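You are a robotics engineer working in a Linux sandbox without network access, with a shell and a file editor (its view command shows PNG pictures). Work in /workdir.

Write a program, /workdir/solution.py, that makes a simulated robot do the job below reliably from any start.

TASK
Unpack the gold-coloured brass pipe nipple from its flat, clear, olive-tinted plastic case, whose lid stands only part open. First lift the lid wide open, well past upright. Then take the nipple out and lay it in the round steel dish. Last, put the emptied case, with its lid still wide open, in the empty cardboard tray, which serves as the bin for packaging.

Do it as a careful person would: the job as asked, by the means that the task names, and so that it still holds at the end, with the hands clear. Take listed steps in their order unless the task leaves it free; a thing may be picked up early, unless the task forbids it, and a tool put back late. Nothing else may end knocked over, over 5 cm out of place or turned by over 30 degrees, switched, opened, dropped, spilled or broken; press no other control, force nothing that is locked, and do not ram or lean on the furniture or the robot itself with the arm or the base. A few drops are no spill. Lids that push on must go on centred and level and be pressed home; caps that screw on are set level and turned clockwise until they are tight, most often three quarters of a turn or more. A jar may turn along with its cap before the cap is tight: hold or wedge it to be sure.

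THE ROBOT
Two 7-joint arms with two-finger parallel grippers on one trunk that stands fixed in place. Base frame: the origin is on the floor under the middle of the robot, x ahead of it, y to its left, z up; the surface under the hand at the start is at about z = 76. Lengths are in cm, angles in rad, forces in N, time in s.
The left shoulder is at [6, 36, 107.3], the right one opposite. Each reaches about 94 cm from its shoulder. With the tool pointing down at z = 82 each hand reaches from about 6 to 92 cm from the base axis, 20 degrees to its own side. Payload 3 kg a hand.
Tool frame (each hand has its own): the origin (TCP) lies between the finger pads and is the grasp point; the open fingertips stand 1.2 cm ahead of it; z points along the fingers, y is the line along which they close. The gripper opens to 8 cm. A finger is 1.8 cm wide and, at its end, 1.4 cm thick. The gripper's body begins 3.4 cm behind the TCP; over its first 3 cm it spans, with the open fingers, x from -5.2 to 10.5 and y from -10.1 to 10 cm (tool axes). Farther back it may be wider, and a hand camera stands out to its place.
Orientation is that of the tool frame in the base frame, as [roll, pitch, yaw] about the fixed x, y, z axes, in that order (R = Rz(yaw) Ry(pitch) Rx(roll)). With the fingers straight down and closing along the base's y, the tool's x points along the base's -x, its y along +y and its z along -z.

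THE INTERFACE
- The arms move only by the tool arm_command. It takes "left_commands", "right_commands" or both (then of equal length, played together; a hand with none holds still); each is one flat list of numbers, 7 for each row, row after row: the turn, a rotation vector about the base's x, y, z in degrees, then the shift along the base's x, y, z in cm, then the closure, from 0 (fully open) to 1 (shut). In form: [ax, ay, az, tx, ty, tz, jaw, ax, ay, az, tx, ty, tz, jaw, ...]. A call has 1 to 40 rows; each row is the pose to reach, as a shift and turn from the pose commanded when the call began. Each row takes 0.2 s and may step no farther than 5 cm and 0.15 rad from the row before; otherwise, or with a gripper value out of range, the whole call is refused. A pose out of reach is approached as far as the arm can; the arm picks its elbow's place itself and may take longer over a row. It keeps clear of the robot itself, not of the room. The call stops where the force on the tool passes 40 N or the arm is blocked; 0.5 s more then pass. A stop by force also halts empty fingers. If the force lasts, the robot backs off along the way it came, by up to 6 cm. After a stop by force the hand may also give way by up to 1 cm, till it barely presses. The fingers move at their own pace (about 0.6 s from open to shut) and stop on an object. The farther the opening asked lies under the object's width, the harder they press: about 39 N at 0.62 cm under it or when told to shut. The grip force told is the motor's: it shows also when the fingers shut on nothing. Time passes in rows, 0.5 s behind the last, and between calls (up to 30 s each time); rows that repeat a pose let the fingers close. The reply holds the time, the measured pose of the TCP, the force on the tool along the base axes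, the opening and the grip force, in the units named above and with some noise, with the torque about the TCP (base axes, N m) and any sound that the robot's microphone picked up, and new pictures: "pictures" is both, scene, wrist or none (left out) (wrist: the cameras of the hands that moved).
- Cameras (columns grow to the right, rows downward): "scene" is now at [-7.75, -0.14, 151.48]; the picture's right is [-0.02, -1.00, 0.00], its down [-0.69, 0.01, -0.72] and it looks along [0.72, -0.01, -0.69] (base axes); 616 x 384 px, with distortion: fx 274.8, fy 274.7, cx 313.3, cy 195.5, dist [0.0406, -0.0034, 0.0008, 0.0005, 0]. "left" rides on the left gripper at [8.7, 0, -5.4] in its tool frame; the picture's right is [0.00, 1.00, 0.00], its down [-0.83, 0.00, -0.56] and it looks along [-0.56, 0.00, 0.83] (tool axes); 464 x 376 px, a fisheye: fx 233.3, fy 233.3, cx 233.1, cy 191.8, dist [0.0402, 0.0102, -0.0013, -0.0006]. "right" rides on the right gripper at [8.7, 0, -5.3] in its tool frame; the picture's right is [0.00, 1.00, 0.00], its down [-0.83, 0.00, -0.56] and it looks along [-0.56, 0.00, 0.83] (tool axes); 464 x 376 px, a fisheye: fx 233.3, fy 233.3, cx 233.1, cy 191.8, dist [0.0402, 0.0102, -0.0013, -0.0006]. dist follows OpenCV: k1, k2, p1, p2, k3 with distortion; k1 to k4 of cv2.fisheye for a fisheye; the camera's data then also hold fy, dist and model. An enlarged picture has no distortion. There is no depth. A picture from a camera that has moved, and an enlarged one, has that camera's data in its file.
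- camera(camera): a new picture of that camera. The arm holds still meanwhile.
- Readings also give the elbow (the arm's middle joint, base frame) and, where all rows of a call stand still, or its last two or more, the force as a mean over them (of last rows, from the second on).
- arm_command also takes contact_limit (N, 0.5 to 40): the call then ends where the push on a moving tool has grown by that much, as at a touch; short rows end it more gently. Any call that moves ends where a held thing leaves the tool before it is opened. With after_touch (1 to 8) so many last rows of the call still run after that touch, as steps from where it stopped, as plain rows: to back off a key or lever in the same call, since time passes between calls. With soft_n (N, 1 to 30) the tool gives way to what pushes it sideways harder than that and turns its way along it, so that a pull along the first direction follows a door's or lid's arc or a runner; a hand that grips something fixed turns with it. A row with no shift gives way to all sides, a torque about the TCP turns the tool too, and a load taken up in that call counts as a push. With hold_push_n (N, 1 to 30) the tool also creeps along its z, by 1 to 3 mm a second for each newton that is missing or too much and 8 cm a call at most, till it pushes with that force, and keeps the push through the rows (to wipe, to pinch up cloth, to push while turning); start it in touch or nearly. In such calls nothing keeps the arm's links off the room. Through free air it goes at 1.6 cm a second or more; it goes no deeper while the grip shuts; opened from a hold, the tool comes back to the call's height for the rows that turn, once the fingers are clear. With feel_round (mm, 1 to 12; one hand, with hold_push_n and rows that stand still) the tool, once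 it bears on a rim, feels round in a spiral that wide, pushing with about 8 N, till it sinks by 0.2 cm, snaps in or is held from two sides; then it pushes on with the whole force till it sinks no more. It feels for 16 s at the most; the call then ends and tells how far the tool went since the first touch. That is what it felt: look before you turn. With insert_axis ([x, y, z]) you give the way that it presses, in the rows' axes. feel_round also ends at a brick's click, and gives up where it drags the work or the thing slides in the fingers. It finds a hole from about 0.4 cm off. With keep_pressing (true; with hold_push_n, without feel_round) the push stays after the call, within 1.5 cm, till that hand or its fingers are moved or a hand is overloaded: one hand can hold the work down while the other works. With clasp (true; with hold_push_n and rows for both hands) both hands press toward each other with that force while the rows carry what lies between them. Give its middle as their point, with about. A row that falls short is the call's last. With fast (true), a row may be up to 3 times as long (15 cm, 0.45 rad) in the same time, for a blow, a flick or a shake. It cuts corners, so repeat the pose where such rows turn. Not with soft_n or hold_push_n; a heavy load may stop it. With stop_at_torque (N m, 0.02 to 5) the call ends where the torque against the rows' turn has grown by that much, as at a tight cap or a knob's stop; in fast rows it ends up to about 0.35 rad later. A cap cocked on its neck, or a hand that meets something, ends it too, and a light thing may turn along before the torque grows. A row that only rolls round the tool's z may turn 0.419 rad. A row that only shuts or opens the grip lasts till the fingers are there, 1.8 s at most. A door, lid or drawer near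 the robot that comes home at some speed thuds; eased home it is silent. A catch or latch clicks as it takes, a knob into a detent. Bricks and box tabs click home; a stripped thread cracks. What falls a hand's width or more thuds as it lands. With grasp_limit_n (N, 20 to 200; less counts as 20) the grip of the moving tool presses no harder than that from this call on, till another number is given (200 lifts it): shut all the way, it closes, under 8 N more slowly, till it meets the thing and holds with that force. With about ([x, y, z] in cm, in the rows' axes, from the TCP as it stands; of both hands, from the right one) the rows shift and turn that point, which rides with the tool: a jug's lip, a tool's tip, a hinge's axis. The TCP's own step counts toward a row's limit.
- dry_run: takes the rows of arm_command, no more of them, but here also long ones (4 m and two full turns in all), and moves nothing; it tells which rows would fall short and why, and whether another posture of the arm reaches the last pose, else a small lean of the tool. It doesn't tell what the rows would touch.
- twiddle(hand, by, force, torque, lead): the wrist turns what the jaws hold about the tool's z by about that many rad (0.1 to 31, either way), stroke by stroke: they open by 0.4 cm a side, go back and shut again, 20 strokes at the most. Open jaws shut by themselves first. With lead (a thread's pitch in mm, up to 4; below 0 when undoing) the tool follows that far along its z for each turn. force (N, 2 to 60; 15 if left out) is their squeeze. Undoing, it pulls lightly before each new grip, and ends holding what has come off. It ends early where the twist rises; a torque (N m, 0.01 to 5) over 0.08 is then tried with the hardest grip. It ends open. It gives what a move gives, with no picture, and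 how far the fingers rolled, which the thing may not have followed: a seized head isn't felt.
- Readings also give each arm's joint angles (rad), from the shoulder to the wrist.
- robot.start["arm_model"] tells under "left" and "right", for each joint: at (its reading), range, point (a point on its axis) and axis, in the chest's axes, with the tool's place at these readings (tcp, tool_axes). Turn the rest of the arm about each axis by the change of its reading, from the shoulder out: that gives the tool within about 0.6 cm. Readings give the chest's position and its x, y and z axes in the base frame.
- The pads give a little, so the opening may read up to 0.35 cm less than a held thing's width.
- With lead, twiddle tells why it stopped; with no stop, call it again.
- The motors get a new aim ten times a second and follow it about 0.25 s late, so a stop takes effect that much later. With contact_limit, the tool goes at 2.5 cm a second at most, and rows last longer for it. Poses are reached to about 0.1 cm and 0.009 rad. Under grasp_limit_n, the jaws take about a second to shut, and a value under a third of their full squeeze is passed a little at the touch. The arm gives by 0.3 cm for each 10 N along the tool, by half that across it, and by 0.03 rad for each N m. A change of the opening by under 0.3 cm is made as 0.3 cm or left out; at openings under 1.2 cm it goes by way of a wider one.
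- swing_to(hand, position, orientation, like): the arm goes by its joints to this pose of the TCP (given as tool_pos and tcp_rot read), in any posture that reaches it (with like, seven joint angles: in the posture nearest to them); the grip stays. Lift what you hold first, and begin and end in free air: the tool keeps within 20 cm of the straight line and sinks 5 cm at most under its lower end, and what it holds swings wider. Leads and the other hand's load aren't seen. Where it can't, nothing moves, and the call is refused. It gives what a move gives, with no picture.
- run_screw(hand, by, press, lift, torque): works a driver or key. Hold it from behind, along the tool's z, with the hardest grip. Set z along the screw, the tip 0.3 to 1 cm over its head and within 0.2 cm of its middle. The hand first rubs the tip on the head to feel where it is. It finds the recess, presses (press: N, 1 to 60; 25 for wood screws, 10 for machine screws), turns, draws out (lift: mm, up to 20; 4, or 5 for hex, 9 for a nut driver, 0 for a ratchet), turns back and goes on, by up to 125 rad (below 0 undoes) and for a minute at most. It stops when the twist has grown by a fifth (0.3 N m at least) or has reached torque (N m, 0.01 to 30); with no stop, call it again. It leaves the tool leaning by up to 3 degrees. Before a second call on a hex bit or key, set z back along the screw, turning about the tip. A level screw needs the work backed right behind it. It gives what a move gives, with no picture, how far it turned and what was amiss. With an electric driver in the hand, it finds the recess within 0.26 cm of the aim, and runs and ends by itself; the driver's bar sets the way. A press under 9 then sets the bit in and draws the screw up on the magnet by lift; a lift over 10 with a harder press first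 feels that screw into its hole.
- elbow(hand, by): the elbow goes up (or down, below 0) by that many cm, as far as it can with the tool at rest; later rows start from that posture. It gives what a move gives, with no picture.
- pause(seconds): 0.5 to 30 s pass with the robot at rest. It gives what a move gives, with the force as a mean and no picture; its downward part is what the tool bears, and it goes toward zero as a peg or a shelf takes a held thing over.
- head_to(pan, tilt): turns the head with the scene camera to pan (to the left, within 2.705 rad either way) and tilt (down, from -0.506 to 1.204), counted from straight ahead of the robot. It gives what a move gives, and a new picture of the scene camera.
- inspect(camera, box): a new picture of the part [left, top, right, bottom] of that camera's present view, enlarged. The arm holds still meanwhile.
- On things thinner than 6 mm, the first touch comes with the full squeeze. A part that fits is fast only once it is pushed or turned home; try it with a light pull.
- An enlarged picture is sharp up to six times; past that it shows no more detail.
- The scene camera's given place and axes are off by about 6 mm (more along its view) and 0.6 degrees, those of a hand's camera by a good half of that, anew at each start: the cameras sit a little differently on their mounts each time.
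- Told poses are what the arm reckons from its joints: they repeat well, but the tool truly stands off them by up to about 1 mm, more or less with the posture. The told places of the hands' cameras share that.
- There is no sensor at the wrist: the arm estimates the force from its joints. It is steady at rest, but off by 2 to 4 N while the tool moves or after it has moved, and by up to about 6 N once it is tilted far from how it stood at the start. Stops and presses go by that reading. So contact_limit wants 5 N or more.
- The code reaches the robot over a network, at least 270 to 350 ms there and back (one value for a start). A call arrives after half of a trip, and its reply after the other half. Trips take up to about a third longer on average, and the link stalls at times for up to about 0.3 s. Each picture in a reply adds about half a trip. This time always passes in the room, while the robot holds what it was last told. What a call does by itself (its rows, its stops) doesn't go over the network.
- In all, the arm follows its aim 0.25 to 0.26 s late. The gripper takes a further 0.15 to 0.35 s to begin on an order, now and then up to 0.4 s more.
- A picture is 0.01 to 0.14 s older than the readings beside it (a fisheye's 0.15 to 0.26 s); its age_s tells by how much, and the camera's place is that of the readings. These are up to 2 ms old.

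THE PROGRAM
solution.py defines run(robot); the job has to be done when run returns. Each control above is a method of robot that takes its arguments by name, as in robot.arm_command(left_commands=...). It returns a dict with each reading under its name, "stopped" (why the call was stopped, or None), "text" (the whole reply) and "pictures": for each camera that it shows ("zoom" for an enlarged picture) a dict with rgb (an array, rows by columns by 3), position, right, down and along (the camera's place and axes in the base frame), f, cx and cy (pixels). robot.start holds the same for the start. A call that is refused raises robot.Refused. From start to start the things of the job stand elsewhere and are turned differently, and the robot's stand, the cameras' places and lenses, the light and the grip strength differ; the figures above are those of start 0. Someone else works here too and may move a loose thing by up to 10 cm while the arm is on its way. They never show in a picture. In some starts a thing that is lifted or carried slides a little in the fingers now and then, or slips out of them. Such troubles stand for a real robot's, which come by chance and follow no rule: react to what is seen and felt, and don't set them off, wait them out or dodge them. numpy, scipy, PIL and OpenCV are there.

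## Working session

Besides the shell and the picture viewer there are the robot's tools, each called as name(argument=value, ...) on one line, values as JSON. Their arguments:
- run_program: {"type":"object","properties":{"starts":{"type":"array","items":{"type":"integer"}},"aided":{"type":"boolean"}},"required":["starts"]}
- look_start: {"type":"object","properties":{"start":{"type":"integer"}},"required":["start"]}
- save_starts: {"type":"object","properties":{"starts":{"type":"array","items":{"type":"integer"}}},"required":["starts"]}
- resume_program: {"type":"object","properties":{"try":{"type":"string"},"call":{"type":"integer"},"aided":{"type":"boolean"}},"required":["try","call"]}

Start 0 reads:
clock: 0.0
left_tool_pos: [55.71, 20.49, 101.8]
left_tcp_rot: [3.141, 0.0, -3.142]
left_wrist_force: [0.0, 0.0, 0.0]
left_ft_torque: [0.0, 0.0, 0.0]
left_opening: 7.99
left_finger_force: 0.0
left_joint angles: [0.227, -0.019, 0.077, 2.236, 0.002, 0.925, 0.302]
left_elbow: [13.3, 33.69, 139.11]
right_tool_pos: [58.33, -27.74, 110.34]
right_tcp_rot: [3.142, 0.002, 3.141]
right_wrist_force: [0.0, 0.0, 0.0]
right_ft_torque: [0.0, 0.0, 0.0]
right_opening: 7.99
right_finger_force: 0.1
right_joint angles: [0.103, -0.077, 0.052, 2.077, 0.003, 1.14, 0.154]
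right_elbow: [11.7, -35.0, 139.4]
chest position: [-0.03, 0.01, 107.3]
chest axes: [[1.0, 0.0, 0.0], [0.0, 1.0, 0.0], [0.0, 0.0, 1.0]]
head pan, tilt: [-0.016, 0.763]
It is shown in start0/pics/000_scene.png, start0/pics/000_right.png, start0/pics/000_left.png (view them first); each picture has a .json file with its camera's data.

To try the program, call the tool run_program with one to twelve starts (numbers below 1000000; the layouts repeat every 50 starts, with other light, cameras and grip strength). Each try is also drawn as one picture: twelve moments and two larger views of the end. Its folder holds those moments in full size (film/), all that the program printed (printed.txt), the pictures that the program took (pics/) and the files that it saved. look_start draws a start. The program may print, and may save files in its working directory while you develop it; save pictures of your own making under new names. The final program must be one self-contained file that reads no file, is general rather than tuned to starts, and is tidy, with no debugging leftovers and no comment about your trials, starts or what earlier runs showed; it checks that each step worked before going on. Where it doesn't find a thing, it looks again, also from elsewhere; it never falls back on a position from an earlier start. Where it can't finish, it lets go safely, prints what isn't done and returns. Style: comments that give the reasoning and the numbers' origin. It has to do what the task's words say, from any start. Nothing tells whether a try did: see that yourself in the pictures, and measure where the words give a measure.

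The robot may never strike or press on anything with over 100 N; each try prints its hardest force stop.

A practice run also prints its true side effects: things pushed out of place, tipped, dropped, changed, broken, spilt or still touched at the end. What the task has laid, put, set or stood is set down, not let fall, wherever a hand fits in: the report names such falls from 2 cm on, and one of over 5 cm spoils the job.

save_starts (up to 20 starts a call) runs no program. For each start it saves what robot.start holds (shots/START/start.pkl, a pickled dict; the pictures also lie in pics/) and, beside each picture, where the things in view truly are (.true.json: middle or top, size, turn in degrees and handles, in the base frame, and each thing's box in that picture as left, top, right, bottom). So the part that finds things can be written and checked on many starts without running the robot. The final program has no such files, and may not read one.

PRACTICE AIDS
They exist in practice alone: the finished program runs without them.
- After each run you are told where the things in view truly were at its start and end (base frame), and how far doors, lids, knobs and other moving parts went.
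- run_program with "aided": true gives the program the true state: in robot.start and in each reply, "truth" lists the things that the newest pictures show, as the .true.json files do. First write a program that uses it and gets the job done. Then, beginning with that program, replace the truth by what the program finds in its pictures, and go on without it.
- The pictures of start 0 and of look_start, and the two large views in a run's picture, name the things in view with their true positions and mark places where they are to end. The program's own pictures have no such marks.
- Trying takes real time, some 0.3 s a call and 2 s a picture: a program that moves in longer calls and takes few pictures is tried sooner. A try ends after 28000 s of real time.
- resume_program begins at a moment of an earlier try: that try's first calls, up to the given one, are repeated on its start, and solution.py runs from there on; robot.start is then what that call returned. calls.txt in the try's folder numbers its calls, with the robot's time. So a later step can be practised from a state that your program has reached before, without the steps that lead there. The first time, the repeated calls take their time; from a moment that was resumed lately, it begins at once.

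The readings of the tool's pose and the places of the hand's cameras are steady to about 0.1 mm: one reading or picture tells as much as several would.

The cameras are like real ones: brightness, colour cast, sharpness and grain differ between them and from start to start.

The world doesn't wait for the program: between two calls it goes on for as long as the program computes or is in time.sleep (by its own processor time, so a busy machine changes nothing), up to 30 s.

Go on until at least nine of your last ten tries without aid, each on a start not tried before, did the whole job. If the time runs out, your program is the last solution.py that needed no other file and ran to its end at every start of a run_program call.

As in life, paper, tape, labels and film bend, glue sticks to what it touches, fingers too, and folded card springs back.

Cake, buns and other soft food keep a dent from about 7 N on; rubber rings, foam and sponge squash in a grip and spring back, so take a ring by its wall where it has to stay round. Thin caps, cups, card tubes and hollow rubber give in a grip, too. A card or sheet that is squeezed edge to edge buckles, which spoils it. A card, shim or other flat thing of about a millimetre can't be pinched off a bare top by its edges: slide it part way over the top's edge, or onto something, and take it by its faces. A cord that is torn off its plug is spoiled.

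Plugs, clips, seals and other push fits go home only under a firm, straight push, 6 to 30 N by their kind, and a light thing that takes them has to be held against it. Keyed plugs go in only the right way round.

```bash
cd /workdir; ls -laR . | head -50; cat start0/pics/*.json; nproc; python -c "import cv2, scipy, numpy; print(cv2.__version__, scipy.__version__, numpy.__version__)"
```

```text
.:
total 16
drwxr-xr-x  4 agent agent 4096 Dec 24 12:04 .
drwxr-xr-x 22 root  root  4096 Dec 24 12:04 ..
drwxr-xr-x  2 agent agent 4096 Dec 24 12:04 pics
drwxr-xr-x  3 agent agent 4096 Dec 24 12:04 start0

./pics:
total 8
drwxr-xr-x 2 agent agent 4096 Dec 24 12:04 .
drwxr-xr-x 4 agent agent 4096 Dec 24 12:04 ..

./start0:
total 12
drwxr-xr-x 3 agent agent 4096 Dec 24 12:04 .
drwxr-xr-x 4 agent agent 4096 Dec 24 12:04 ..
drwxr-xr-x 2 agent agent 4096 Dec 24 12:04 pics

./start0/pics:
total 928
drwxr-xr-x 2 agent agent   4096 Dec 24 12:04 .
drwxr-xr-x 3 agent agent   4096 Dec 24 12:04 ..
-rw-r--r-- 1 agent agent    269 Jan  1  1970 000_left.json
-rw-r--r-- 1 agent agent 294698 Jan  1  1970 000_left.png
-rw-r--r-- 1 agent agent    272 Jan  1  1970 000_right.json
-rw-r--r-- 1 agent agent 267774 Jan  1  1970 000_right.png
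-rw-r--r-- 1 agent agent    274 Jan  1  1970 000_scene.json
-rw-r--r-- 1 agent agent 363181 Jan  1  1970 000_scene.png
{"position": [47.02, 20.5, 107.1], "right": [-0.0008, 1.0, 0.0014], "down": [0.8273, -0.0001, 0.5617], "along": [0.5617, 0.0016, -0.8273], "f": 233.3, "cx": 233.1, "cy": 191.8, "fy": 233.3, "dist": [0.0402, 0.0102, -0.0013, -0.0006], "model": "fisheye", "age_s": 0.206}{"position": [49.62, -27.72, 115.62], "right": [-0.0005, 1.0, 0.0016], "down": [0.8259, -0.0005, 0.5638], "along": [0.5638, 0.0016, -0.8259], "f": 233.3, "cx": 233.1, "cy": 191.8, "fy": 233.3, "dist": [0.0402, 0.0102, -0.0013, -0.0006], "model": "fisheye", "age_s": 0.175}{"position": [-7.75, -0.14, 151.48], "right": [-0.0157, -0.9999, 0.0], "down": [-0.691, 0.0109, -0.7228], "along": [0.7227, -0.0114, -0.6911], "f": 274.8, "cx": 313.3, "cy": 195.5, "fy": 274.7, "dist": [0.0406, -0.0034, 0.0008, 0.0005, 0], "model": "radial", "age_s": 0.027}2
4.12.0 1.16.1 2.3.5
```

View /workdir/start0/pics/000_scene.png

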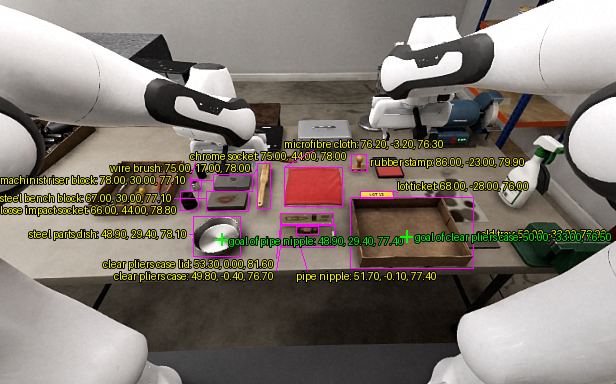

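View /workdir/start0/pics/000_right.png

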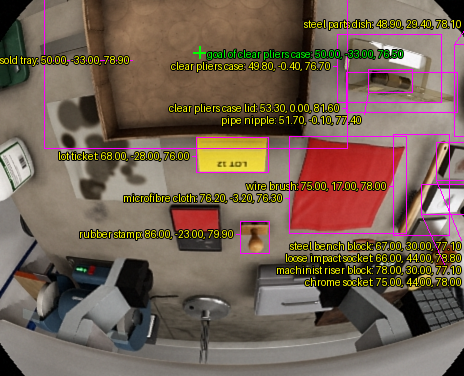

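View /workdir/start0/pics/000_left.png

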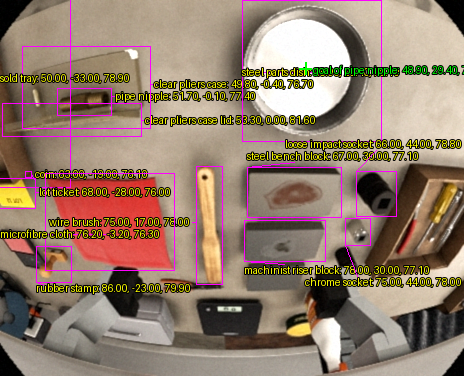

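save_starts(starts=[0,1,2,3,4,5,6,7,8,9,10,11,12,13,14,15,16,17,18,19])

```text
shots/0: start.pkl, pics/000_scene.true.json, pics/000_right.true.json, pics/000_left.true.json
shots/1: start.pkl, pics/000_scene.true.json, pics/000_right.true.json, pics/000_left.true.json
shots/2: start.pkl, pics/000_scene.true.json, pics/000_right.true.json, pics/000_left.true.json
shots/3: start.pkl, pics/000_scene.true.json, pics/000_right.true.json, pics/000_left.true.json
shots/4: start.pkl, pics/000_scene.true.json, pics/000_right.true.json, pics/000_left.true.json
shots/5: start.pkl, pics/000_scene.true.json, pics/000_right.true.json, pics/000_left.true.json
shots/6: start.pkl, pics/000_scene.true.json, pics/000_right.true.json, pics/000_left.true.json
shots/7: start.pkl, pics/000_scene.true.json, pics/000_right.true.json, pics/000_left.true.json
shots/8: start.pkl, pics/000_scene.true.json, pics/000_right.true.json, pics/000_left.true.json
shots/9: start.pkl, pics/000_scene.true.json, pics/000_right.true.json, pics/000_left.true.json
shots/10: start.pkl, pics/000_scene.true.json, pics/000_right.true.json, pics/000_left.true.json
shots/11: start.pkl, pics/000_scene.true.json, pics/000_right.true.json, pics/000_left.true.json
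shots/12: start.pkl, pics/000_scene.true.json, pics/000_right.true.json, pics/000_left.true.json
shots/13: start.pkl, pics/000_scene.true.json, pics/000_right.true.json, pics/000_left.true.json
shots/14: start.pkl, pics/000_scene.true.json, pics/000_right.true.json, pics/000_left.true.json
shots/15: start.pkl, pics/000_scene.true.json, pics/000_right.true.json, pics/000_left.true.json
shots/16: start.pkl, pics/000_scene.true.json, pics/000_right.true.json, pics/000_left.true.json
shots/17: start.pkl, pics/000_scene.true.json, pics/000_right.true.json, pics/000_left.true.json
shots/18: start.pkl, pics/000_scene.true.json, pics/000_right.true.json, pics/000_left.true.json
shots/19: start.pkl, pics/000_scene.true.json, pics/000_right.true.json, pics/000_left.true.json
```

```bash
cd /workdir; ls shots/0 shots/0/pics; cat shots/0/pics/000_scene.true.json; echo; python -c "
import pickle
d=pickle.load(open('shots/0/start.pkl','rb'))
for k,v in d.items():
    if k=='pictures':
        for c,p in v.items(): print(c,{a:(b.shape if hasattr(b,'shape') and a=='rgb' else b) for a,b in p.items()})
    else: print(k,repr(v))
"
```

```text
shots/0:
pics
start.pkl

shots/0/pics:
000_left.json
000_left.png
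000_left.true.json
000_right.json
000_right.png
000_right.true.json
000_scene.json
000_scene.png
000_scene.true.json
{"time_s": 0.0, "things": [{"name": "clear pliers case lid", "centre": [53.3, 0.0, 81.6], "handles": [[51.5, 0.0, 85.4]], "moves": "turns", "axis": [0.0, 1.0, 0.0], "pivot": [53.9, 0.0, 77.4], "now": 71.0, "shut_open": [0.0, 170.0], "box": [280, 213, 333, 225]}, {"name": "pipe nipple", "centre": [51.7, -0.1, 77.4], "size": [7.7, 2.7, 2.3], "yaw": -90.0, "tilt": 60, "foot_top_z": [75.4, 79.3], "box": [296, 226, 318, 234]}, {"name": "dish", "top": [48.9, 29.4, 77.4], "size": [9.4, 9.4], "yaw": 139.0}, {"name": "clear pliers case", "centre": [49.8, -0.4, 76.7], "size": [8.0, 18.2, 1.4], "yaw": -180.0, "tilt": 0, "foot_top_z": [76.0, 77.4], "box": [280, 224, 334, 247]}, {"name": "sold tray", "top": [50.0, -33.0, 76.5], "size": [18.0, 27.8], "yaw": 0.0}, {"name": "steel parts dish", "centre": [48.9, 29.4, 78.1], "size": [15.0, 14.6, 4.2], "yaw": 139.0, "tilt": 0, "foot_top_z": [76.0, 80.2], "box": [193, 216, 240, 256]}, {"name": "steel bench block", "centre": [67.0, 30.0, 77.1], "size": [14.0, 8.0, 2.2], "yaw": -90.0, "tilt": 0, "foot_top_z": [76.0, 78.2], "box": [206, 191, 248, 211]}, {"name": "wire brush", "centre": [75.0, 17.0, 78.0], "size": [26.6, 3.0, 4.0], "yaw": 0.0, "tilt": 0, "foot_top_z": [76.0, 80.0], "handles": [[67.4, 17.0, 79.3]], "box": [257, 163, 270, 208]}, {"name": "sold tray", "centre": [50.0, -33.0, 78.9], "size": [25.0, 33.0, 5.5], "yaw": 0.0, "tilt": 1, "foot_top_z": [76.0, 81.7], "box": [350, 197, 473, 268]}, {"name": "loose impact socket", "centre": [66.0, 44.0, 78.8], "size": [5.0, 5.0, 5.6], "yaw": -90.0, "tilt": 0, "foot_top_z": [76.0, 81.6], "box": [180, 191, 198, 210]}, {"name": "machinist riser block", "centre": [78.0, 30.0, 77.1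], "size": [14.0, 8.0, 2.2], "yaw": -90.0, "tilt": 0, "foot_top_z": [76.0, 78.2], "box": [213, 174, 252, 191]}, {"name": "coin", "centre": [63.0, -19.0, 76.1], "size": [2.4, 2.4, 0.2], "yaw": -90.0, "tilt": 0, "foot_top_z": [76.0, 76.2]}, {"name": "lot ticket", "centre": [68.0, -28.0, 76.0], "size": [12.7, 7.6, 0.1], "yaw": -90.0, "tilt": 0, "foot_top_z": [76.0, 76.1], "box": [360, 191, 393, 198]}, {"name": "chrome socket", "centre": [75.0, 44.0, 78.0], "size": [2.9, 3.1, 4.0], "yaw": -90.0, "tilt": 0, "foot_top_z": [76.0, 80.0], "box": [190, 179, 201, 191]}, {"name": "microfibre cloth", "centre": [76.2, -3.2, 76.3], "corners": [[87.4, 7.9, 76.4], [64.8, 8.6, 76.3], [64.3, -13.8, 76.3], [86.9, -14.5, 76.3]], "top_z": 76.5, "own_corners": [[64.8, 8.6, 76.3], [64.3, -13.8, 76.3], [86.9, -14.5, 76.3], [87.4, 7.9, 76.4]], "lies_open": 1.0, "box": [284, 167, 342, 206]}, {"name": "rubber stamp", "centre": [86.0, -23.0, 79.9], "size": [6.2, 3.2, 7.8], "yaw": -90.0, "tilt": 0, "foot_top_z": [76.0, 83.8], "handles": [[86.0, -23.0, 82.1]], "box": [351, 154, 366, 171]}]}
stopped None
text 'clock: 0.0\nleft_tool_pos: [55.71, 20.49, 101.8]\nleft_tcp_rot: [3.141, 0.0, -3.142]\nleft_wrist_force: [0.0, 0.0, 0.0]\nleft_ft_torque: [0.0, 0.0, 0.0]\nleft_opening: 7.99\nleft_finger_force: 0.0\nleft_joint angles: [0.227, -0.019, 0.077, 2.236, 0.002, 0.925, 0.302]\nleft_elbow: [13.3, 33.69, 139.11]\nright_tool_pos: [58.33, -27.74, 110.34]\nright_tcp_rot: [3.142, 0.002, 3.141]\nright_wrist_force: [0.0, 0.0, 0.0]\nright_ft_torque: [0.0, 0.0, 0.0]\nright_opening: 7.99\nright_finger_force: 0.1\nright_joint angles: [0.103, -0.077, 0.052, 2.077, 0.003, 1.14, 0.154]\nright_elbow: [11.7, -35.0, 139.4]\nchest position: [-0.03, 0.01, 107.3]\nchest axes: [[1.0, 0.0, 0.0], [0.0, 1.0, 0.0], [0.0, 0.0, 1.0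]]\nhead pan, tilt: [-0.016, 0.763]'
clock 0.0
left_tool_pos [55.71, 20.49, 101.8]
left_tcp_rot [3.141, 0.0, -3.142]
left_wrist_force [0.0, 0.0, 0.0]
left_ft_torque [0.0, 0.0, 0.0]
left_opening 7.99
left_finger_force 0.0
left_joint angles [0.227, -0.019, 0.077, 2.236, 0.002, 0.925, 0.302]
left_elbow [13.3, 33.69, 139.11]
right_tool_pos [58.33, -27.74, 110.34]
right_tcp_rot [3.142, 0.002, 3.141]
right_wrist_force [0.0, 0.0, 0.0]
right_ft_torque [0.0, 0.0, 0.0]
right_opening 7.99
right_finger_force 0.1
right_joint angles [0.103, -0.077, 0.052, 2.077, 0.003, 1.14, 0.154]
right_elbow [11.7, -35.0, 139.4]
chest position [-0.03, 0.01, 107.3]
chest axes [[1.0, 0.0, 0.0], [0.0, 1.0, 0.0], [0.0, 0.0, 1.0]]
head pan, tilt [-0.016, 0.763]
scene {'position': array([-7.7500e+00, -1.4000e-01,  1.5148e+02]), 'right': array([-0.0157, -0.9999,  0.    ]), 'down': array([-0.691 ,  0.0109, -0.7228]), 'along': array([ 0.7227, -0.0114, -0.6911]), 'f': 274.8, 'cx': 313.3, 'cy': 195.5, 'fy': 274.7, 'dist': array([ 0.0406, -0.0034,  0.0008,  0.0005,  0.    ]), 'model': 'radial', 'age_s': 0.027, 'rgb': (384, 616, 3)}
right {'position': array([ 49.62, -27.72, 115.62]), 'right': array([-5.0e-04,  1.0e+00,  1.6e-03]), 'down': array([ 8.259e-01, -5.000e-04,  5.638e-01]), 'along': array([ 0.5638,  0.0016, -0.8259]), 'f': 233.3, 'cx': 233.1, 'cy': 191.8, 'fy': 233.3, 'dist': array([ 0.0402,  0.0102, -0.0013, -0.0006]), 'model': 'fisheye', 'age_s': 0.175, 'rgb': (376, 464, 3)}
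left {'position': array([ 47.02,  20.5 , 107.1 ]), 'right': array([-8.0e-04,  1.0e+00,  1.4e-03]), 'down': array([ 8.273e-01, -1.000e-04,  5.617e-01]), 'along': array([ 0.5617,  0.0016, -0.8273]), 'f': 233.3, 'cx': 233.1, 'cy': 191.8, 'fy': 233.3, 'dist': array([ 0.0402,  0.0102, -0.0013, -0.0006]), 'model': 'fisheye', 'age_s': 0.206, 'rgb': (376, 464, 3)}
arm_model {'left': {'at': [0.22619, -0.0192, 0.0761, 2.23629, 0.00175, 0.92468, 0.30124], 'range': [[-2.86234, 2.86234], [-1.72788, 1.72788], [-2.86234, 2.86234], [0.10472, 3.03687], [-2.86234, 2.86234], [-0.57596, 3.12414], [-3.64774, 2.07694]], 'point': [[6.0, 36.0, 0.0], [6.0, 36.0, 0.0], [5.41, 36.14, 31.59], [13.28, 33.68, 31.75], [47.3, 23.1, 15.21], [47.3, 23.1, 15.21], [55.7, 20.49, 4.51]], 'axis': [[0.0, 0.0, -1.0], [0.2243, 0.9745, 0.0], [0.0187, -0.0043, -0.9998], [0.2977, 0.9546, 0.0015], [-0.7623, 0.2368, 0.6023], [0.2967, 0.955, 0.0], [0.0002, -0.0001, 1.0]], 'slides': [False, False, False, False, False, False, False], 'tcp': [55.7, 20.49, -5.49], 'tool_axes': [[-1.0, 0.0001, 0.0002], [0.0001, 1.0, 0.0001], [-0.0002, 0.0001, -1.0]]}, 'right': {'at': [0.1028, -0.07749, 0.05253, 2.07642, 0.00419, 1.1404, 0.15376], 'range': [[-2.86234, 2.86234], [-1.72788, 1.72788], [-2.86234, 2.86234], [0.10472, 3.03687], [-2.86234, 2.86234], [-0.57596, 3.12414], [-3.64774, 2.07694]], 'point': [[6.0, -36.0, 0.0], [6.0, -36.0, 0.0], [3.57, -36.25, 31.51], [11.69, -34.98, 32.14], [49.59, -29.08, 23.71], [49.59, -29.08, 23.71], [58.32, -27.73, 13.03]], 'axis': [[0.0, 0.0, 1.0], [-0.1027, 0.9947, 0.0], [-0.077, -0.008, 0.997], [-0.1546, 0.988, -0.0041], [0.8991, 0.139, -0.4152], [-0.1529, 0.9882, -0.0003], [0.0023, 0.0001, -1.0]], 'slides': [False, False, False, False, False, False, False], 'tcp': [58.34, -27.73, 3.03], 'tool_axes':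 [[-1.0, 0.0003, -0.0023], [0.0003, 1.0, 0.0001], [0.0023, 0.0001, -1.0]]}}
```

save_starts(starts=[20,21,22,23,24,25,26,27,28,29])

```text
shots/20: start.pkl, pics/000_scene.true.json, pics/000_right.true.json, pics/000_left.true.json
shots/21: start.pkl, pics/000_scene.true.json, pics/000_right.true.json, pics/000_left.true.json
shots/22: start.pkl, pics/000_scene.true.json, pics/000_right.true.json, pics/000_left.true.json
shots/23: start.pkl, pics/000_scene.true.json, pics/000_right.true.json, pics/000_left.true.json
shots/24: start.pkl, pics/000_scene.true.json, pics/000_right.true.json, pics/000_left.true.json
shots/25: start.pkl, pics/000_scene.true.json, pics/000_right.true.json, pics/000_left.true.json
shots/26: start.pkl, pics/000_scene.true.json, pics/000_right.true.json, pics/000_left.true.json
shots/27: start.pkl, pics/000_scene.true.json, pics/000_right.true.json, pics/000_left.true.json
shots/28: start.pkl, pics/000_scene.true.json, pics/000_right.true.json, pics/000_left.true.json
shots/29: start.pkl, pics/000_scene.true.json, pics/000_right.true.json, pics/000_left.true.json
```

```bash
cd /workdir; cat > summ.py <<'E'
import json,pickle,glob,numpy as np
for s in range(50):
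    try: d=pickle.load(open(f'shots/{s}/start.pkl','rb'))
    except: continue
    T={}
    for c in ['scene','left','right']:
        for t in json.load(open(f'shots/{s}/pics/000_{c}.true.json'))['things']:
            T.setdefault(t['name']+('_top' if 'top' in t else ''),t)
    print('==',s,'L',d['left_tool_pos'],'R',d['right_tool_pos'],'head',d['head pan, tilt'], d['chest position'])
    for n,t in T.items():
        if any(k in n for k in ['case','nipple','dish','tray']):
            print('   ',n,{k:v for k,v in t.items() if k not in('name','box','moves')})
    print('    others:',[ (n,t.get('centre')) for n,t in T.items() if not any(k in n for k in ['case','nipple','dish','tray'])])
E
python summ.py | cut -c1-700 | head -120
```

```text
== 0 L [55.71, 20.49, 101.8] R [58.33, -27.74, 110.34] head [-0.016, 0.763] [-0.03, 0.01, 107.3]
    clear pliers case lid {'centre': [53.3, 0.0, 81.6], 'handles': [[51.5, 0.0, 85.4]], 'axis': [0.0, 1.0, 0.0], 'pivot': [53.9, 0.0, 77.4], 'now': 71.0, 'shut_open': [0.0, 170.0]}
    pipe nipple {'centre': [51.7, -0.1, 77.4], 'size': [7.7, 2.7, 2.3], 'yaw': -90.0, 'tilt': 60, 'foot_top_z': [75.4, 79.3]}
    dish_top {'top': [48.9, 29.4, 77.4], 'size': [9.4, 9.4], 'yaw': 139.0}
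    clear pliers case {'centre': [49.8, -0.4, 76.7], 'size': [8.0, 18.2, 1.4], 'yaw': -180.0, 'tilt': 0, 'foot_top_z': [76.0, 77.4]}
    sold tray_top {'top': [50.0, -33.0, 76.5], 'size': [18.0, 27.8], 'yaw': 0.0}
    steel parts dish {'centre': [48.9, 29.4, 78.1], 'size': [15.0, 14.6, 4.2], 'yaw': 139.0, 'tilt': 0, 'foot_top_z': [76.0, 80.2]}
    sold tray {'centre': [50.0, -33.0, 78.9], 'size': [25.0, 33.0, 5.5], 'yaw': 0.0, 'tilt': 1, 'foot_top_z': [76.0, 81.7]}
    others: [('steel bench block', [67.0, 30.0, 77.1]), ('wire brush', [75.0, 17.0, 78.0]), ('loose impact socket', [66.0, 44.0, 78.8]), ('machinist riser block', [78.0, 30.0, 77.1]), ('coin', [63.0, -19.0, 76.1]), ('lot ticket', [68.0, -28.0, 76.0]), ('chrome socket', [75.0, 44.0, 78.0]), ('microfibre cloth', [76.2, -3.2, 76.3]), ('rubber stamp', [86.0, -23.0, 79.9])]
== 1 L [59.7, 28.58, 101.85] R [59.01, -23.86, 111.18] head [-0.098, 0.885] [0.01, 0.0, 107.31]
    clear pliers case lid {'centre': [48.3, 0.0, 81.6], 'handles': [[46.5, 0.0, 85.4]], 'axis': [0.0, 1.0, 0.0], 'pivot': [48.9, 0.0, 77.4], 'now': 71.0, 'shut_open': [0.0, 170.0]}
    pipe nipple {'centre': [46.7, -0.1, 77.4], 'size': [7.7, 2.7, 2.3], 'yaw': -90.0, 'tilt': 60, 'foot_top_z': [75.4, 79.3]}
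    dish_top {'top': [41.3, 20.4, 77.4], 'size': [9.4, 9.4], 'yaw': -36.0}
    clear pliers case {'centre': [44.8, -0.4, 76.7], 'size': [8.0, 18.2, 1.4], 'yaw': -180.0, 'tilt': 0, 'foot_top_z': [76.0, 77.4]}
    sold tray_top {'top': [45.0, -33.0, 76.5], 'size': [18.0, 27.8], 'yaw': 0.0}
    steel parts dish {'centre': [41.3, 20.4, 78.1], 'size': [15.0, 14.6, 4.2], 'yaw': -36.0, 'tilt': 0, 'foot_top_z': [76.0, 80.2]}
    others: [('steel bench block', [62.0, 30.0, 77.1]), ('loose impact socket', [61.0, 44.0, 78.8]), ('machinist riser block', [73.0, 30.0, 77.1]), ('wire brush', [70.0, 17.0, 78.0]), ('chrome socket', [70.0, 44.0, 78.0]), ('spray bottle trigger', [89.3, 42.0, 98.5]), ('greasy socket', [78.0, 44.0, 78.5]), ('coin', [58.0, -19.0, 76.1]), ('lot ticket', [63.0, -28.0, 76.0]), ('lapping plate', [85.0, 30.0, 76.7])]
== 2 L [45.22, 28.85, 109.78] R [68.18, -14.96, 105.15] head [0.056, 0.803] [-0.0, -0.01, 107.31]
    clear pliers case lid {'centre': [53.3, 5.0, 81.6], 'handles': [[51.5, 5.0, 85.4]], 'axis': [0.0, 1.0, 0.0], 'pivot': [53.9, 5.0, 77.4], 'now': 71.0, 'shut_open': [0.0, 170.0]}
    pipe nipple {'centre': [51.7, 4.9, 77.4], 'size': [7.7, 2.7, 2.3], 'yaw': -90.0, 'tilt': 60, 'foot_top_z': [75.4, 79.3]}
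    dish_top {'top': [47.5, 41.6, 77.4], 'size': [9.4, 9.4], 'yaw': -92.0}
    clear pliers case {'centre': [49.8, 4.6, 76.7], 'size': [8.0, 18.2, 1.4], 'yaw': -180.0, 'tilt': 0, 'foot_top_z': [76.0, 77.4]}
    sold tray_top {'top': [50.0, -28.0, 76.5], 'size': [18.0, 27.8], 'yaw': 0.0}
    steel parts dish {'centre': [47.5, 41.6, 78.1], 'size': [15.0, 14.6, 4.2], 'yaw': -92.0, 'tilt': 0, 'foot_top_z': [76.0, 80.2]}
    sold tray {'centre': [50.0, -28.0, 78.9], 'size': [25.0, 33.0, 5.5], 'yaw': 0.0, 'tilt': 1, 'foot_top_z': [76.0, 81.7]}
    others: [('coin', [63.0, -14.0, 76.1]), ('lot ticket', [68.0, -23.0, 76.0]), ('rubber stamp', [86.0, -18.0, 79.9]), ('microfibre cloth', [76.2, 1.8, 76.3]), ('ink pad', [87.0, -31.0, 76.8]), ('steel bench block', [67.0, 35.0, 77.1]), ('cash box key', [98.9, -4.2, 79.6]), ('loose impact socket', [66.0, 49.0, 78.8]), ('oily rag', [67.0, -48.3, 76.1])]
== 3 L [45.95, 33.34, 108.05] R [58.72, -19.6, 103.58] head [-0.096, 0.864] [-0.01, -0.01, 107.29]
    clear pliers case lid {'centre': [48.3, 5.0, 81.6], 'handles': [[46.5, 5.0, 85.4]], 'axis': [0.0, 1.0, 0.0], 'pivot': [48.9, 5.0, 77.4], 'now': 71.0, 'shut_open': [0.0, 170.0]}
    pipe nipple {'centre': [46.7, 4.9, 77.4], 'size': [7.7, 2.7, 2.3], 'yaw': -90.0, 'tilt': 60, 'foot_top_z': [75.4, 79.3]}
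    dish_top {'top': [43.0, 50.5, 77.4], 'size': [9.4, 9.4], 'yaw': -103.0}
    clear pliers case {'centre': [44.8, 4.6, 76.7], 'size': [8.0, 18.2, 1.4], 'yaw': -180.0, 'tilt': 0, 'foot_top_z': [76.0, 77.4]}
    sold tray_top {'top': [45.0, -28.0, 76.5], 'size': [18.0, 27.8], 'yaw': 0.0}
    sold tray {'centre': [45.0, -28.0, 78.9], 'size': [25.0, 33.0, 5.5], 'yaw': 0.0, 'tilt': 1, 'foot_top_z': [76.0, 81.7]}
    steel parts dish {'centre': [43.0, 50.5, 78.1], 'size': [15.0, 14.6, 4.2], 'yaw': -103.0, 'tilt': 0, 'foot_top_z': [76.0, 80.2]}
    others: [('lot ticket', [63.0, -23.0, 76.0]), ('rubber stamp', [81.0, -18.0, 79.9]), ('steel bench block', [62.0, 35.0, 77.1]), ('loose impact socket', [61.0, 49.0, 78.8]), ('ink pad', [82.0, -31.0, 76.8]), ('microfibre cloth', [71.2, 1.8, 76.3]), ('oily rag', [61.9, -48.3, 76.1]), ('machinist riser block', [73.0, 35.0, 77.1]), ('chrome socket', [70.0, 49.0, 78.0])]
== 4 L [49.72, 19.95, 109.05] R [47.14, -30.43, 110.18] head [0.003, 0.654] [0.01, -0.0, 107.29]
    clear pliers case lid {'centre': [58.3, -5.0, 81.6], 'handles': [[56.5, -5.0, 85.4]], 'axis': [0.0, 1.0, 0.0], 'pivot': [58.9, -5.0, 77.4], 'now': 71.0, 'shut_open': [0.0, 170.0]}
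    pipe nipple {'centre': [56.7, -5.1, 77.4], 'size': [7.7, 2.7, 2.3], 'yaw': -90.0, 'tilt': 60, 'foot_top_z': [75.4, 79.3]}
    dish_top {'top': [56.2, 29.7, 77.4], 'size': [9.4, 9.4], 'yaw': 87.0}
    clear pliers case {'centre': [54.8, -5.4, 76.7], 'size': [8.0, 18.2, 1.4], 'yaw': -180.0, 'tilt': 0, 'foot_top_z': [76.0, 77.4]}
    sold tray_top {'top': [55.0, -38.0, 76.5], 'size': [18.0, 27.8], 'yaw': 0.0}
    steel parts dish {'centre': [56.2, 29.7, 78.1], 'size': [15.0, 14.6, 4.2], 'yaw': 87.0, 'tilt': 0, 'foot_top_z': [76.0, 80.2]}
    sold tray {'centre': [55.0, -38.0, 78.9], 'size': [25.0, 33.0, 5.5], 'yaw': 0.0, 'tilt': 1, 'foot_top_z': [76.0, 81.7]}
    others: [('steel bench block', [72.0, 25.0, 77.1]), ('loose impact socket', [71.0, 39.0, 78.8]), ('lot ticket', [73.0, -33.0, 76.0])]
== 5 L [46.51, 24.22, 104.86] R [53.5, -25.94, 101.98] head [-0.08, 0.962] [-0.01, -0.0, 107.32]
    clear pliers case lid {'centre': [53.3, 0.0, 81.6], 'handles': [[51.5, 0.0, 85.4]], 'axis': [0.0, 1.0, 0.0], 'pivot': [53.9, 0.0, 77.4], 'now': 71.0, 'shut_open': [0.0, 170.0]}
    pipe nipple {'centre': [51.7, -0.1, 77.4], 'size': [7.7, 2.7, 2.3], 'yaw': -90.0, 'tilt': 60, 'foot_top_z': [75.4, 79.3]}
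    dish_top {'top': [45.1, 27.4, 77.4], 'size': [9.4, 9.4], 'yaw': -13.0}
    clear pliers case {'centre': [49.8, -0.4, 76.7], 'size': [8.0, 18.2, 1.4], 'yaw': -180.0, 'tilt': 0, 'foot_top_z': [76.0, 77.4]}
    sold tray_top {'top': [50.0, -33.0, 76.5], 'size': [18.0, 27.8], 'yaw': 0.0}
    sold tray {'centre': [50.0, -33.0, 78.9], 'size': [25.0, 33.0, 5.5], 'yaw': 0.0, 'tilt': 1, 'foot_top_z': [76.0, 81.7]}
    steel parts dish {'centre': [45.1, 27.4, 78.1], 'size': [15.0, 14.6, 4.2], 'yaw': -13.0, 'tilt': 0, 'foot_top_z': [76.0, 80.2]}
    others: [('lot ticket', [68.0, -28.0, 76.0]), ('steel bench block', [67.0, 30.0, 77.1]), ('loose impact socket', [66.0, 44.0, 78.8]), ('oily rag', [66.9, -53.3, 76.1]), ('rubber stamp', [86.0, -23.0, 79.9]), ('microfibre cloth', [76.2, -3.2, 76.3]), ('steel flat bar', [45.0, -57.0, 76.4]), ('ink pad', [87.0, -36.0, 76.8]), ('wire brush', [75.0, 17.0, 78.0])]
== 6 L [61.35, 29.58, 108.53] R [48.56, -23.9, 106.95] head [0.195, 0.846] [-0.0, 0.03, 107.3]
    clear pliers case lid {'centre': [53.3, -5.0, 81.6], 'handles': [[51.5, -5.0, 85.4]], 'axis': [0.0, 1.0, 0.0], 'pivot': [53.9, -5.0, 77.4], 'now': 71.0, 'shut_open': [0.0, 170.0]}
    pipe nipple {'centre': [51.7, -5.1, 77.4], 'size': [7.7, 2.7, 2.3], 'yaw': -90.0, 'tilt': 60, 'foot_top_z': [75.4, 79.3]}
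    dish_top {'top': [50.6, 44.8, 77.4], 'size': [9.4, 9.4], 'yaw': -20.0}
    clear pliers case {'centre': [49.8, -5.4, 76.7], 'size': [8.0, 18.2, 1.4], 'yaw': -180.0, 'tilt': 0, 'foot_top_z': [76.0, 77.4]}
    sold tray_top {'top': [50.0, -38.0, 76.5], 'size': [18.0, 27.8], 'yaw': 0.0}
    sold tray {'centre': [50.0, -38.0, 78.9], 'size': [25.0, 33.0, 5.5], 'yaw': 0.0, 'tilt': 1, 'foot_top_z': [76.0, 81.7]}
    steel parts dish {'centre': [50.6, 44.8, 78.1], 'size': [15.0, 14.6, 4.2], 'yaw': -20.0, 'tilt': 0, 'foot_top_z': [76.0, 80.2]}
    others: [('loose impact socket', [66.0, 39.0, 78.8]), ('steel bench block', [67.0, 25.0, 77.1]), ('coin', [63.0, -24.0, 76.1]), ('chrome socket', [75.0, 39.0, 78.0]), ('spray bottle trigger', [94.3, 37.0, 98.5]), ('machinist riser block', [78.0, 25.0, 77.1]), ('lot ticket', [68.0, -33.0, 76.0]), ('greasy socket', [83.0, 39.0, 78.5]), ('wire brush', [75.0, 12.0, 78.0])]
== 7 L [52.66, 23.06, 103.26] R [51.32, -23.16, 105.1] head [0.195, 0.944] [0.0, -0.01, 107.3]
    clear pliers case lid {'centre': [58.3, 0.0, 81.6], 'handles': [[56.5, 0.0, 85.4]], 'axis': [0.0, 1.0, 0.0], 'pivot': [58.9, 0.0, 77.4], 'now': 71.0, 'shut_open': [0.0, 170.0]}
    pipe nipple {'centre': [56.7, -0.1, 77.4], 'size': [7.7, 2.7, 2.3], 'yaw': -90.0, 'tilt': 60, 'foot_top_z': [75.4, 79.3]}
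    dish_top {'top': [55.8, 47.1, 77.4], 'size': [9.4, 9.4], 'yaw': -103.0}
    clear pliers case {'centre': [54.8, -0.4, 76.7], 'size': [8.0, 18.2, 1.4], 'yaw': -180.0, 'tilt': 0, 'foot_top_z': [76.0, 77.4]}
    sold tray_top {'top': [55.0, -33.0, 76.5], 'size': [18.0, 27.8], 'yaw': 0.0}
    sold tray {'centre': [55.0, -33.0, 78.9], 'size': [25.0, 33.0, 5.5], 'yaw': 0.0, 'tilt': 1, 'foot_top_z': [76.0, 81.7]}
    steel parts dish {'centre': [55.8, 47.1, 78.1], 'size': [15.0, 14.6, 4.2], 'yaw': -103.0, 'tilt': 0, 'foot_top_z': [76.0, 80.2]}
    others: [('steel bench block', [72.0, 30.0, 77.1]), ('lot ticket', [73.0, -28.0, 76.0]), ('loose impact socket', [71.0, 44.0, 78.8]), ('wire brush', [80.0, 17.0, 78.0]), ('machinist riser block', [83.0, 30.0, 77.1]), ('chrome socket', [80.0, 44.0, 78.0]), ('steel flat bar', [50.0, -57.0, 76.4])]
== 8 L [52.89, 14.61, 110.0] R [61.4, -29.52, 100.85] head [-0.051, 0.742] [-0.01, 0.01, 107.29]
    clear pliers case lid {'centre': [48.3, -5.0, 81.6], 'handles': [[46.5, -5.0, 85.4]], 'axis': [0.0, 1.0, 0.0], 'pivot': [48.9, -5.0, 77.4], 'now': 71.0, 'shut_open': [0.0, 170.0]}
    pipe nipple {'centre': [46.7, -5.1, 77.4], 'size': [7.7, 2.7, 2.3], 'yaw': -90.0, 'tilt': 60, 'foot_top_z': [75.4, 79.3]}
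    dish_top {'top': [42.4, 26.5, 77.4], 'size': [9.4, 9.4], 'yaw': -103.0}
    clear pliers case {'centre': [44.8, -5.4, 76.7], 'size': [8.0, 18.2, 1.4], 'yaw': -180.0, 'tilt': 0, 'foot_top_z': [76.0, 77.4]}
    sold tray_top {'top': [45.0, -38.0, 76.5], 'size': [18.0, 27.8], 'yaw': 0.0}
    sold tray {'centre': [45.0, -38.0, 78.9], 'size': [25.0, 33.0, 5.5], 'yaw': 0.0, 'tilt': 1, 'foot_top_z': [76.0, 81.7]}
    steel parts dish {'centre': [42.4, 26.5, 78.1], 'size': [15.0, 14.6, 4.2], 'yaw': -103.0, 'tilt': 0, 'foot_top_z': [76.0, 80.2]}
    others: [('lot ticket', [63.0, -33.0, 76.0]), ('coin', [58.0, -24.0, 76.1]), ('rubber stamp', [81.0, -28.0, 79.9]), ('ink pad', [82.0, -41.0, 76.8]), ('microfibre cloth', [71.2, -8.2, 76.3]), ('steel bench block', [62.0, 25.0, 77.1]), ('wire brush', [70.0, 12.0, 78.0]), ('oily rag', [61.9, -58.3, 76.1]), ('machinist riser block', [73.0, 25.0, 77.1])]
== 9 L [53.41, 25.08, 102.28] R [51.92, -12.57, 101.91] head [-0.229, 0.784] [-0.0, -0.01, 107.29]
    clear pliers case lid {'centre': [53.3, 5.0, 81.6], 'handles': [[51.5, 5.0, 85.4]], 'axis': [0.0, 1.0, 0.0], 'pivot': [53.9, 5.0, 77.4], 'now': 71.0, 'shut_open': [0.0, 170.0]}
    pipe nipple {'centre': [51.7, 4.9, 77.4], 'size': [7.7, 2.7, 2.3], 'yaw': -90.0, 'tilt': 60, 'foot_top_z': [75.4, 79.3]}
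    dish_top {'top': [49.9, 40.3, 77.4], 'size': [9.4, 9.4], 'yaw': 12.0}
    clear pliers case {'centre': [49.8, 4.6, 76.7], 'size': [8.0, 18.2, 1.4], 'yaw': -180.0, 'tilt': 0, 'foot_top_z': [76.0, 77.4]}
    sold tray_top {'top': [50.0, -28.0, 76.5], 'size': [18.0, 27.8], 'yaw': 0.0}
    sold tray {'centre': [50.0, -28.0, 78.9], 'size': [25.0, 33.0, 5.5], 'yaw': 0.0, 'tilt': 1, 'foot_top_z': [76.0, 81.7]}
    steel parts dish {'centre': [49.9, 40.3, 78.1], 'size': [15.0, 14.6, 4.2], 'yaw': 12.0, 'tilt': 0, 'foot_top_z': [76.0, 80.2]}
    others: [('steel bench block', [67.0, 35.0, 77.1]), ('lot ticket', [68.0, -23.0, 76.0]), ('wire brush', [75.0, 22.0, 78.0]), ('loose impact socket', [66.0, 49.0, 78.8]), ('machinist riser block', [78.0, 35.0, 77.1]), ('microfibre cloth', [76.2, 1.8, 76.3]), ('chrome socket', [75.0, 49.0, 78.0]), ('rubber stamp', [86.0, -18.0, 79.9]), ('greasy socket', [83.0, 49.0, 78.5])]
== 10 L [66.23, 21.19, 110.58] R [55.01, -28.56, 100.85] head [-0.15, 0.934] [-0.01, 0.02, 107.3]
    clear pliers case lid {'centre': [48.3, -5.0, 81.6], 'handles': [[46.5, -5.0, 85.4]], 'axis': [0.0, 1.0, 0.0], 'pivot': [48.9, -5.0, 77.4], 'now': 71.0, 'shut_open': [0.0, 170.0]}
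    pipe nipple {'centre': [46.7, -5.1, 77.4], 'size': [7.7, 2.7, 2.3], 'yaw': -90.0, 'tilt': 60, 'foot_top_z': [75.4, 79.3]}
    dish_top {'top': [45.7, 30.7, 77.4], 'size': [9.4, 9.4], 'yaw': -38.0}
    clear pliers case {'centre': [44.8, -5.4, 76.7], 'size': [8.0, 18.2, 1.4], 'yaw': -180.0, 'tilt': 0, 'foot_top_z': [76.0, 77.4]}
    sold tray_top {'top': [45.0, -38.0, 76.5], 'size': [18.0, 27.8], 'yaw': 0.0}
    sold tray {'centre': [45.0, -38.0, 78.9], 'size': [25.0, 33.0, 5.5], 'yaw': 0.0, 'tilt': 1, 'foot_top_z': [76.0, 81.7]}
    others: [('coin', [58.0, -24.0, 76.1]), ('lot ticket', [63.0, -33.0, 76.0]), ('spray bottle trigger', [89.3, 37.0, 98.5]), ('steel bench block', [62.0, 25.0, 77.1]), ('rubber stamp', [81.0, -28.0, 79.9]), ('wire brush', [70.0, 12.0, 78.0]), ('machinist riser block', [73.0, 25.0, 77.1]), ('microfibre cloth', [71.2, -8.2, 76.3]), ('loose impact socket', [61.0, 39.0, 78.8]), ('ink pad', [82.0, -41.0, 76.8])]
== 11 L [53.74, 32.9, 105.71] R [58.9, -19.68, 110.28] head [0.028, 0.901] [0.02, -0.01, 107.31]
    clear pliers case lid {'centre': [58.3, 5.0, 81.6], 'handles': [[56.5, 5.0, 85.4]], 'axis': [0.0, 1.0, 0.0], 'pivot': [58.9, 5.0, 77.4], 'now': 71.0, 'shut_open': [0.0, 170.0]}
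    pipe nipple {'centre': [56.7, 4.9, 77.4], 'size': [7.7, 2.7, 2.3], 'yaw': -90.0, 'tilt': 60, 'foot_top_z': [75.4, 79.3]}
    dish_top {'top': [54.7, 25.0, 77.4], 'size': [9.4, 9.4], 'yaw': -179.0}
    clear pliers case {'centre': [54.8, 4.6, 76.7], 'size': [8.0, 18.2, 1.4], 'yaw': -180.0, 'tilt': 0, 'foot_top_z': [76.0, 77.4]}
    sold tray_top {'top': [55.0, -28.0, 76.5], 'size': [18.0, 27.8], 'yaw': 0.0}
    steel parts dish {'centre': [54.7, 25.0, 78.1], 'size': [15.0, 14.6, 4.2], 'yaw': -179.0, 'tilt': 0, 'foot_top_z': [76.0, 80.2]}
    sold tray {'centre': [55.0, -28.0, 78.9], 'size': [25.0, 33.0, 5.5], 'yaw': 0.0, 'tilt': 1, 'foot_top_z': [76.0, 81.7]}
    others: [('steel bench block', [72.0, 35.0, 77.1]), ('loose impact socket', [71.0, 49.0, 78.8]), ('lot ticket', [73.0, -23.0, 76.0]), ('machinist riser block', [83.0, 35.0, 77.1]), ('chrome socket', [80.0, 49.0, 78.0]), ('wire brush', [80.0, 22.0, 78.0])]
== 12 L [55.83, 30.88, 105.93] R [65.86, -22.94, 109.69] head [0.108, 1.031] [0.0, 0.02, 107.31]
    clear pliers case lid {'centre': [53.3, 0.0, 81.6], 'handles': [[51.5, 0.0, 85.4]], 'axis': [0.0, 1.0, 0.0], 'pivot': [53.9, 0.0, 77.4], 'now': 71.0, 'shut_open': [0.0, 170.0]}
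    pipe nipple {'centre': [51.7, -0.1, 77.4], 'size': [7.7, 2.7, 2.3], 'yaw': -90.0, 'tilt': 60, 'foot_top_z': [75.4, 79.3]}
    dish_top {'top': [49.6, 35.9, 77.4], 'size': [9.4, 9.4], 'yaw': -17.0}
    clear pliers case {'centre': [49.8, -0.4, 76.7], 'size': [8.0, 18.2, 1.4], 'yaw': -180.0, 'tilt': 0, 'foot_top_z': [76.0, 77.4]}
    sold tray_top {'top': [50.0, -33.0, 76.5], 'size': [18.0, 27.8], 'yaw': 0.0}
    steel parts dish {'centre': [49.6, 35.9, 78.1], 'size': [15.0, 14.6, 4.2], 'yaw': -17.0, 'tilt': 0, 'foot_top_z': [76.0, 80.2]}
    sold tray {'centre': [50.0, -33.0, 78.9], 'size': [25.0, 33.0, 5.5], 'yaw': 0.0, 'tilt': 1, 'foot_top_z': [76.0, 81.7]}
    others: [('steel bench block', [67.0, 30.0, 77.1]), ('loose impact socket', [66.0, 44.0, 78.8]), ('coin', [63.0, -19.0, 76.1]), ('lot ticket', [68.0, -28.0, 76.0]), ('chrome socket', [75.0, 44.0, 78.0]), ('machinist riser block', [78.0, 30.0, 77.1]), ('rubber stamp', [86.0, -23.0, 79.9]), ('wire brush', [75.0, 17.0, 78.0]), ('microfibre cloth', [76.2, -3.2, 76.3])]
== 13 L [64.28, 22.86, 100.24] R [48.19, -20.76, 105.59] head [0.002, 0.754] [-0.01, -0.01, 107.3]
    clear pliers case lid {'centre': [58.3, 0.0, 81.6], 'handles': [[56.5, 0.0, 85.4]], 'axis': [0.0, 1.0, 0.0], 'pivot': [58.9, 0.0, 77.4], 'now': 71.0, 'shut_open': [0.0, 170.0]}
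    pipe nipple {'centre': [56.7, -0.1, 77.4], 'size': [7.7, 2.7, 2.3], 'yaw': -90.0, 'tilt': 60, 'foot_top_z': [75.4, 79.3]}
    dish_top {'top': [55.8, 44.5, 77.4], 'size': [9.4, 9.4], 'yaw': 92.0}
    clear pliers case {'centre': [54.8, -0.4, 76.7], 'size': [8.0, 18.2, 1.4], 'yaw': -180.0, 'tilt': 0, 'foot_top_z': [76.0, 77.4]}
```

```bash
cd /workdir; python -c "
from PIL import Image
import pickle
for k in range(2):
    W=Image.new('RGB',(616*3,384*3))
    for i in range(9):
        d=pickle.load(open(f'shots/{k*9+i}/start.pkl','rb'))
        W.paste(Image.fromarray(d['pictures']['scene']['rgb']),((i%3)*616,(i//3)*384))
    W.save(f'/tmp/m{k}.png')
"
```

```text
(no output)
```

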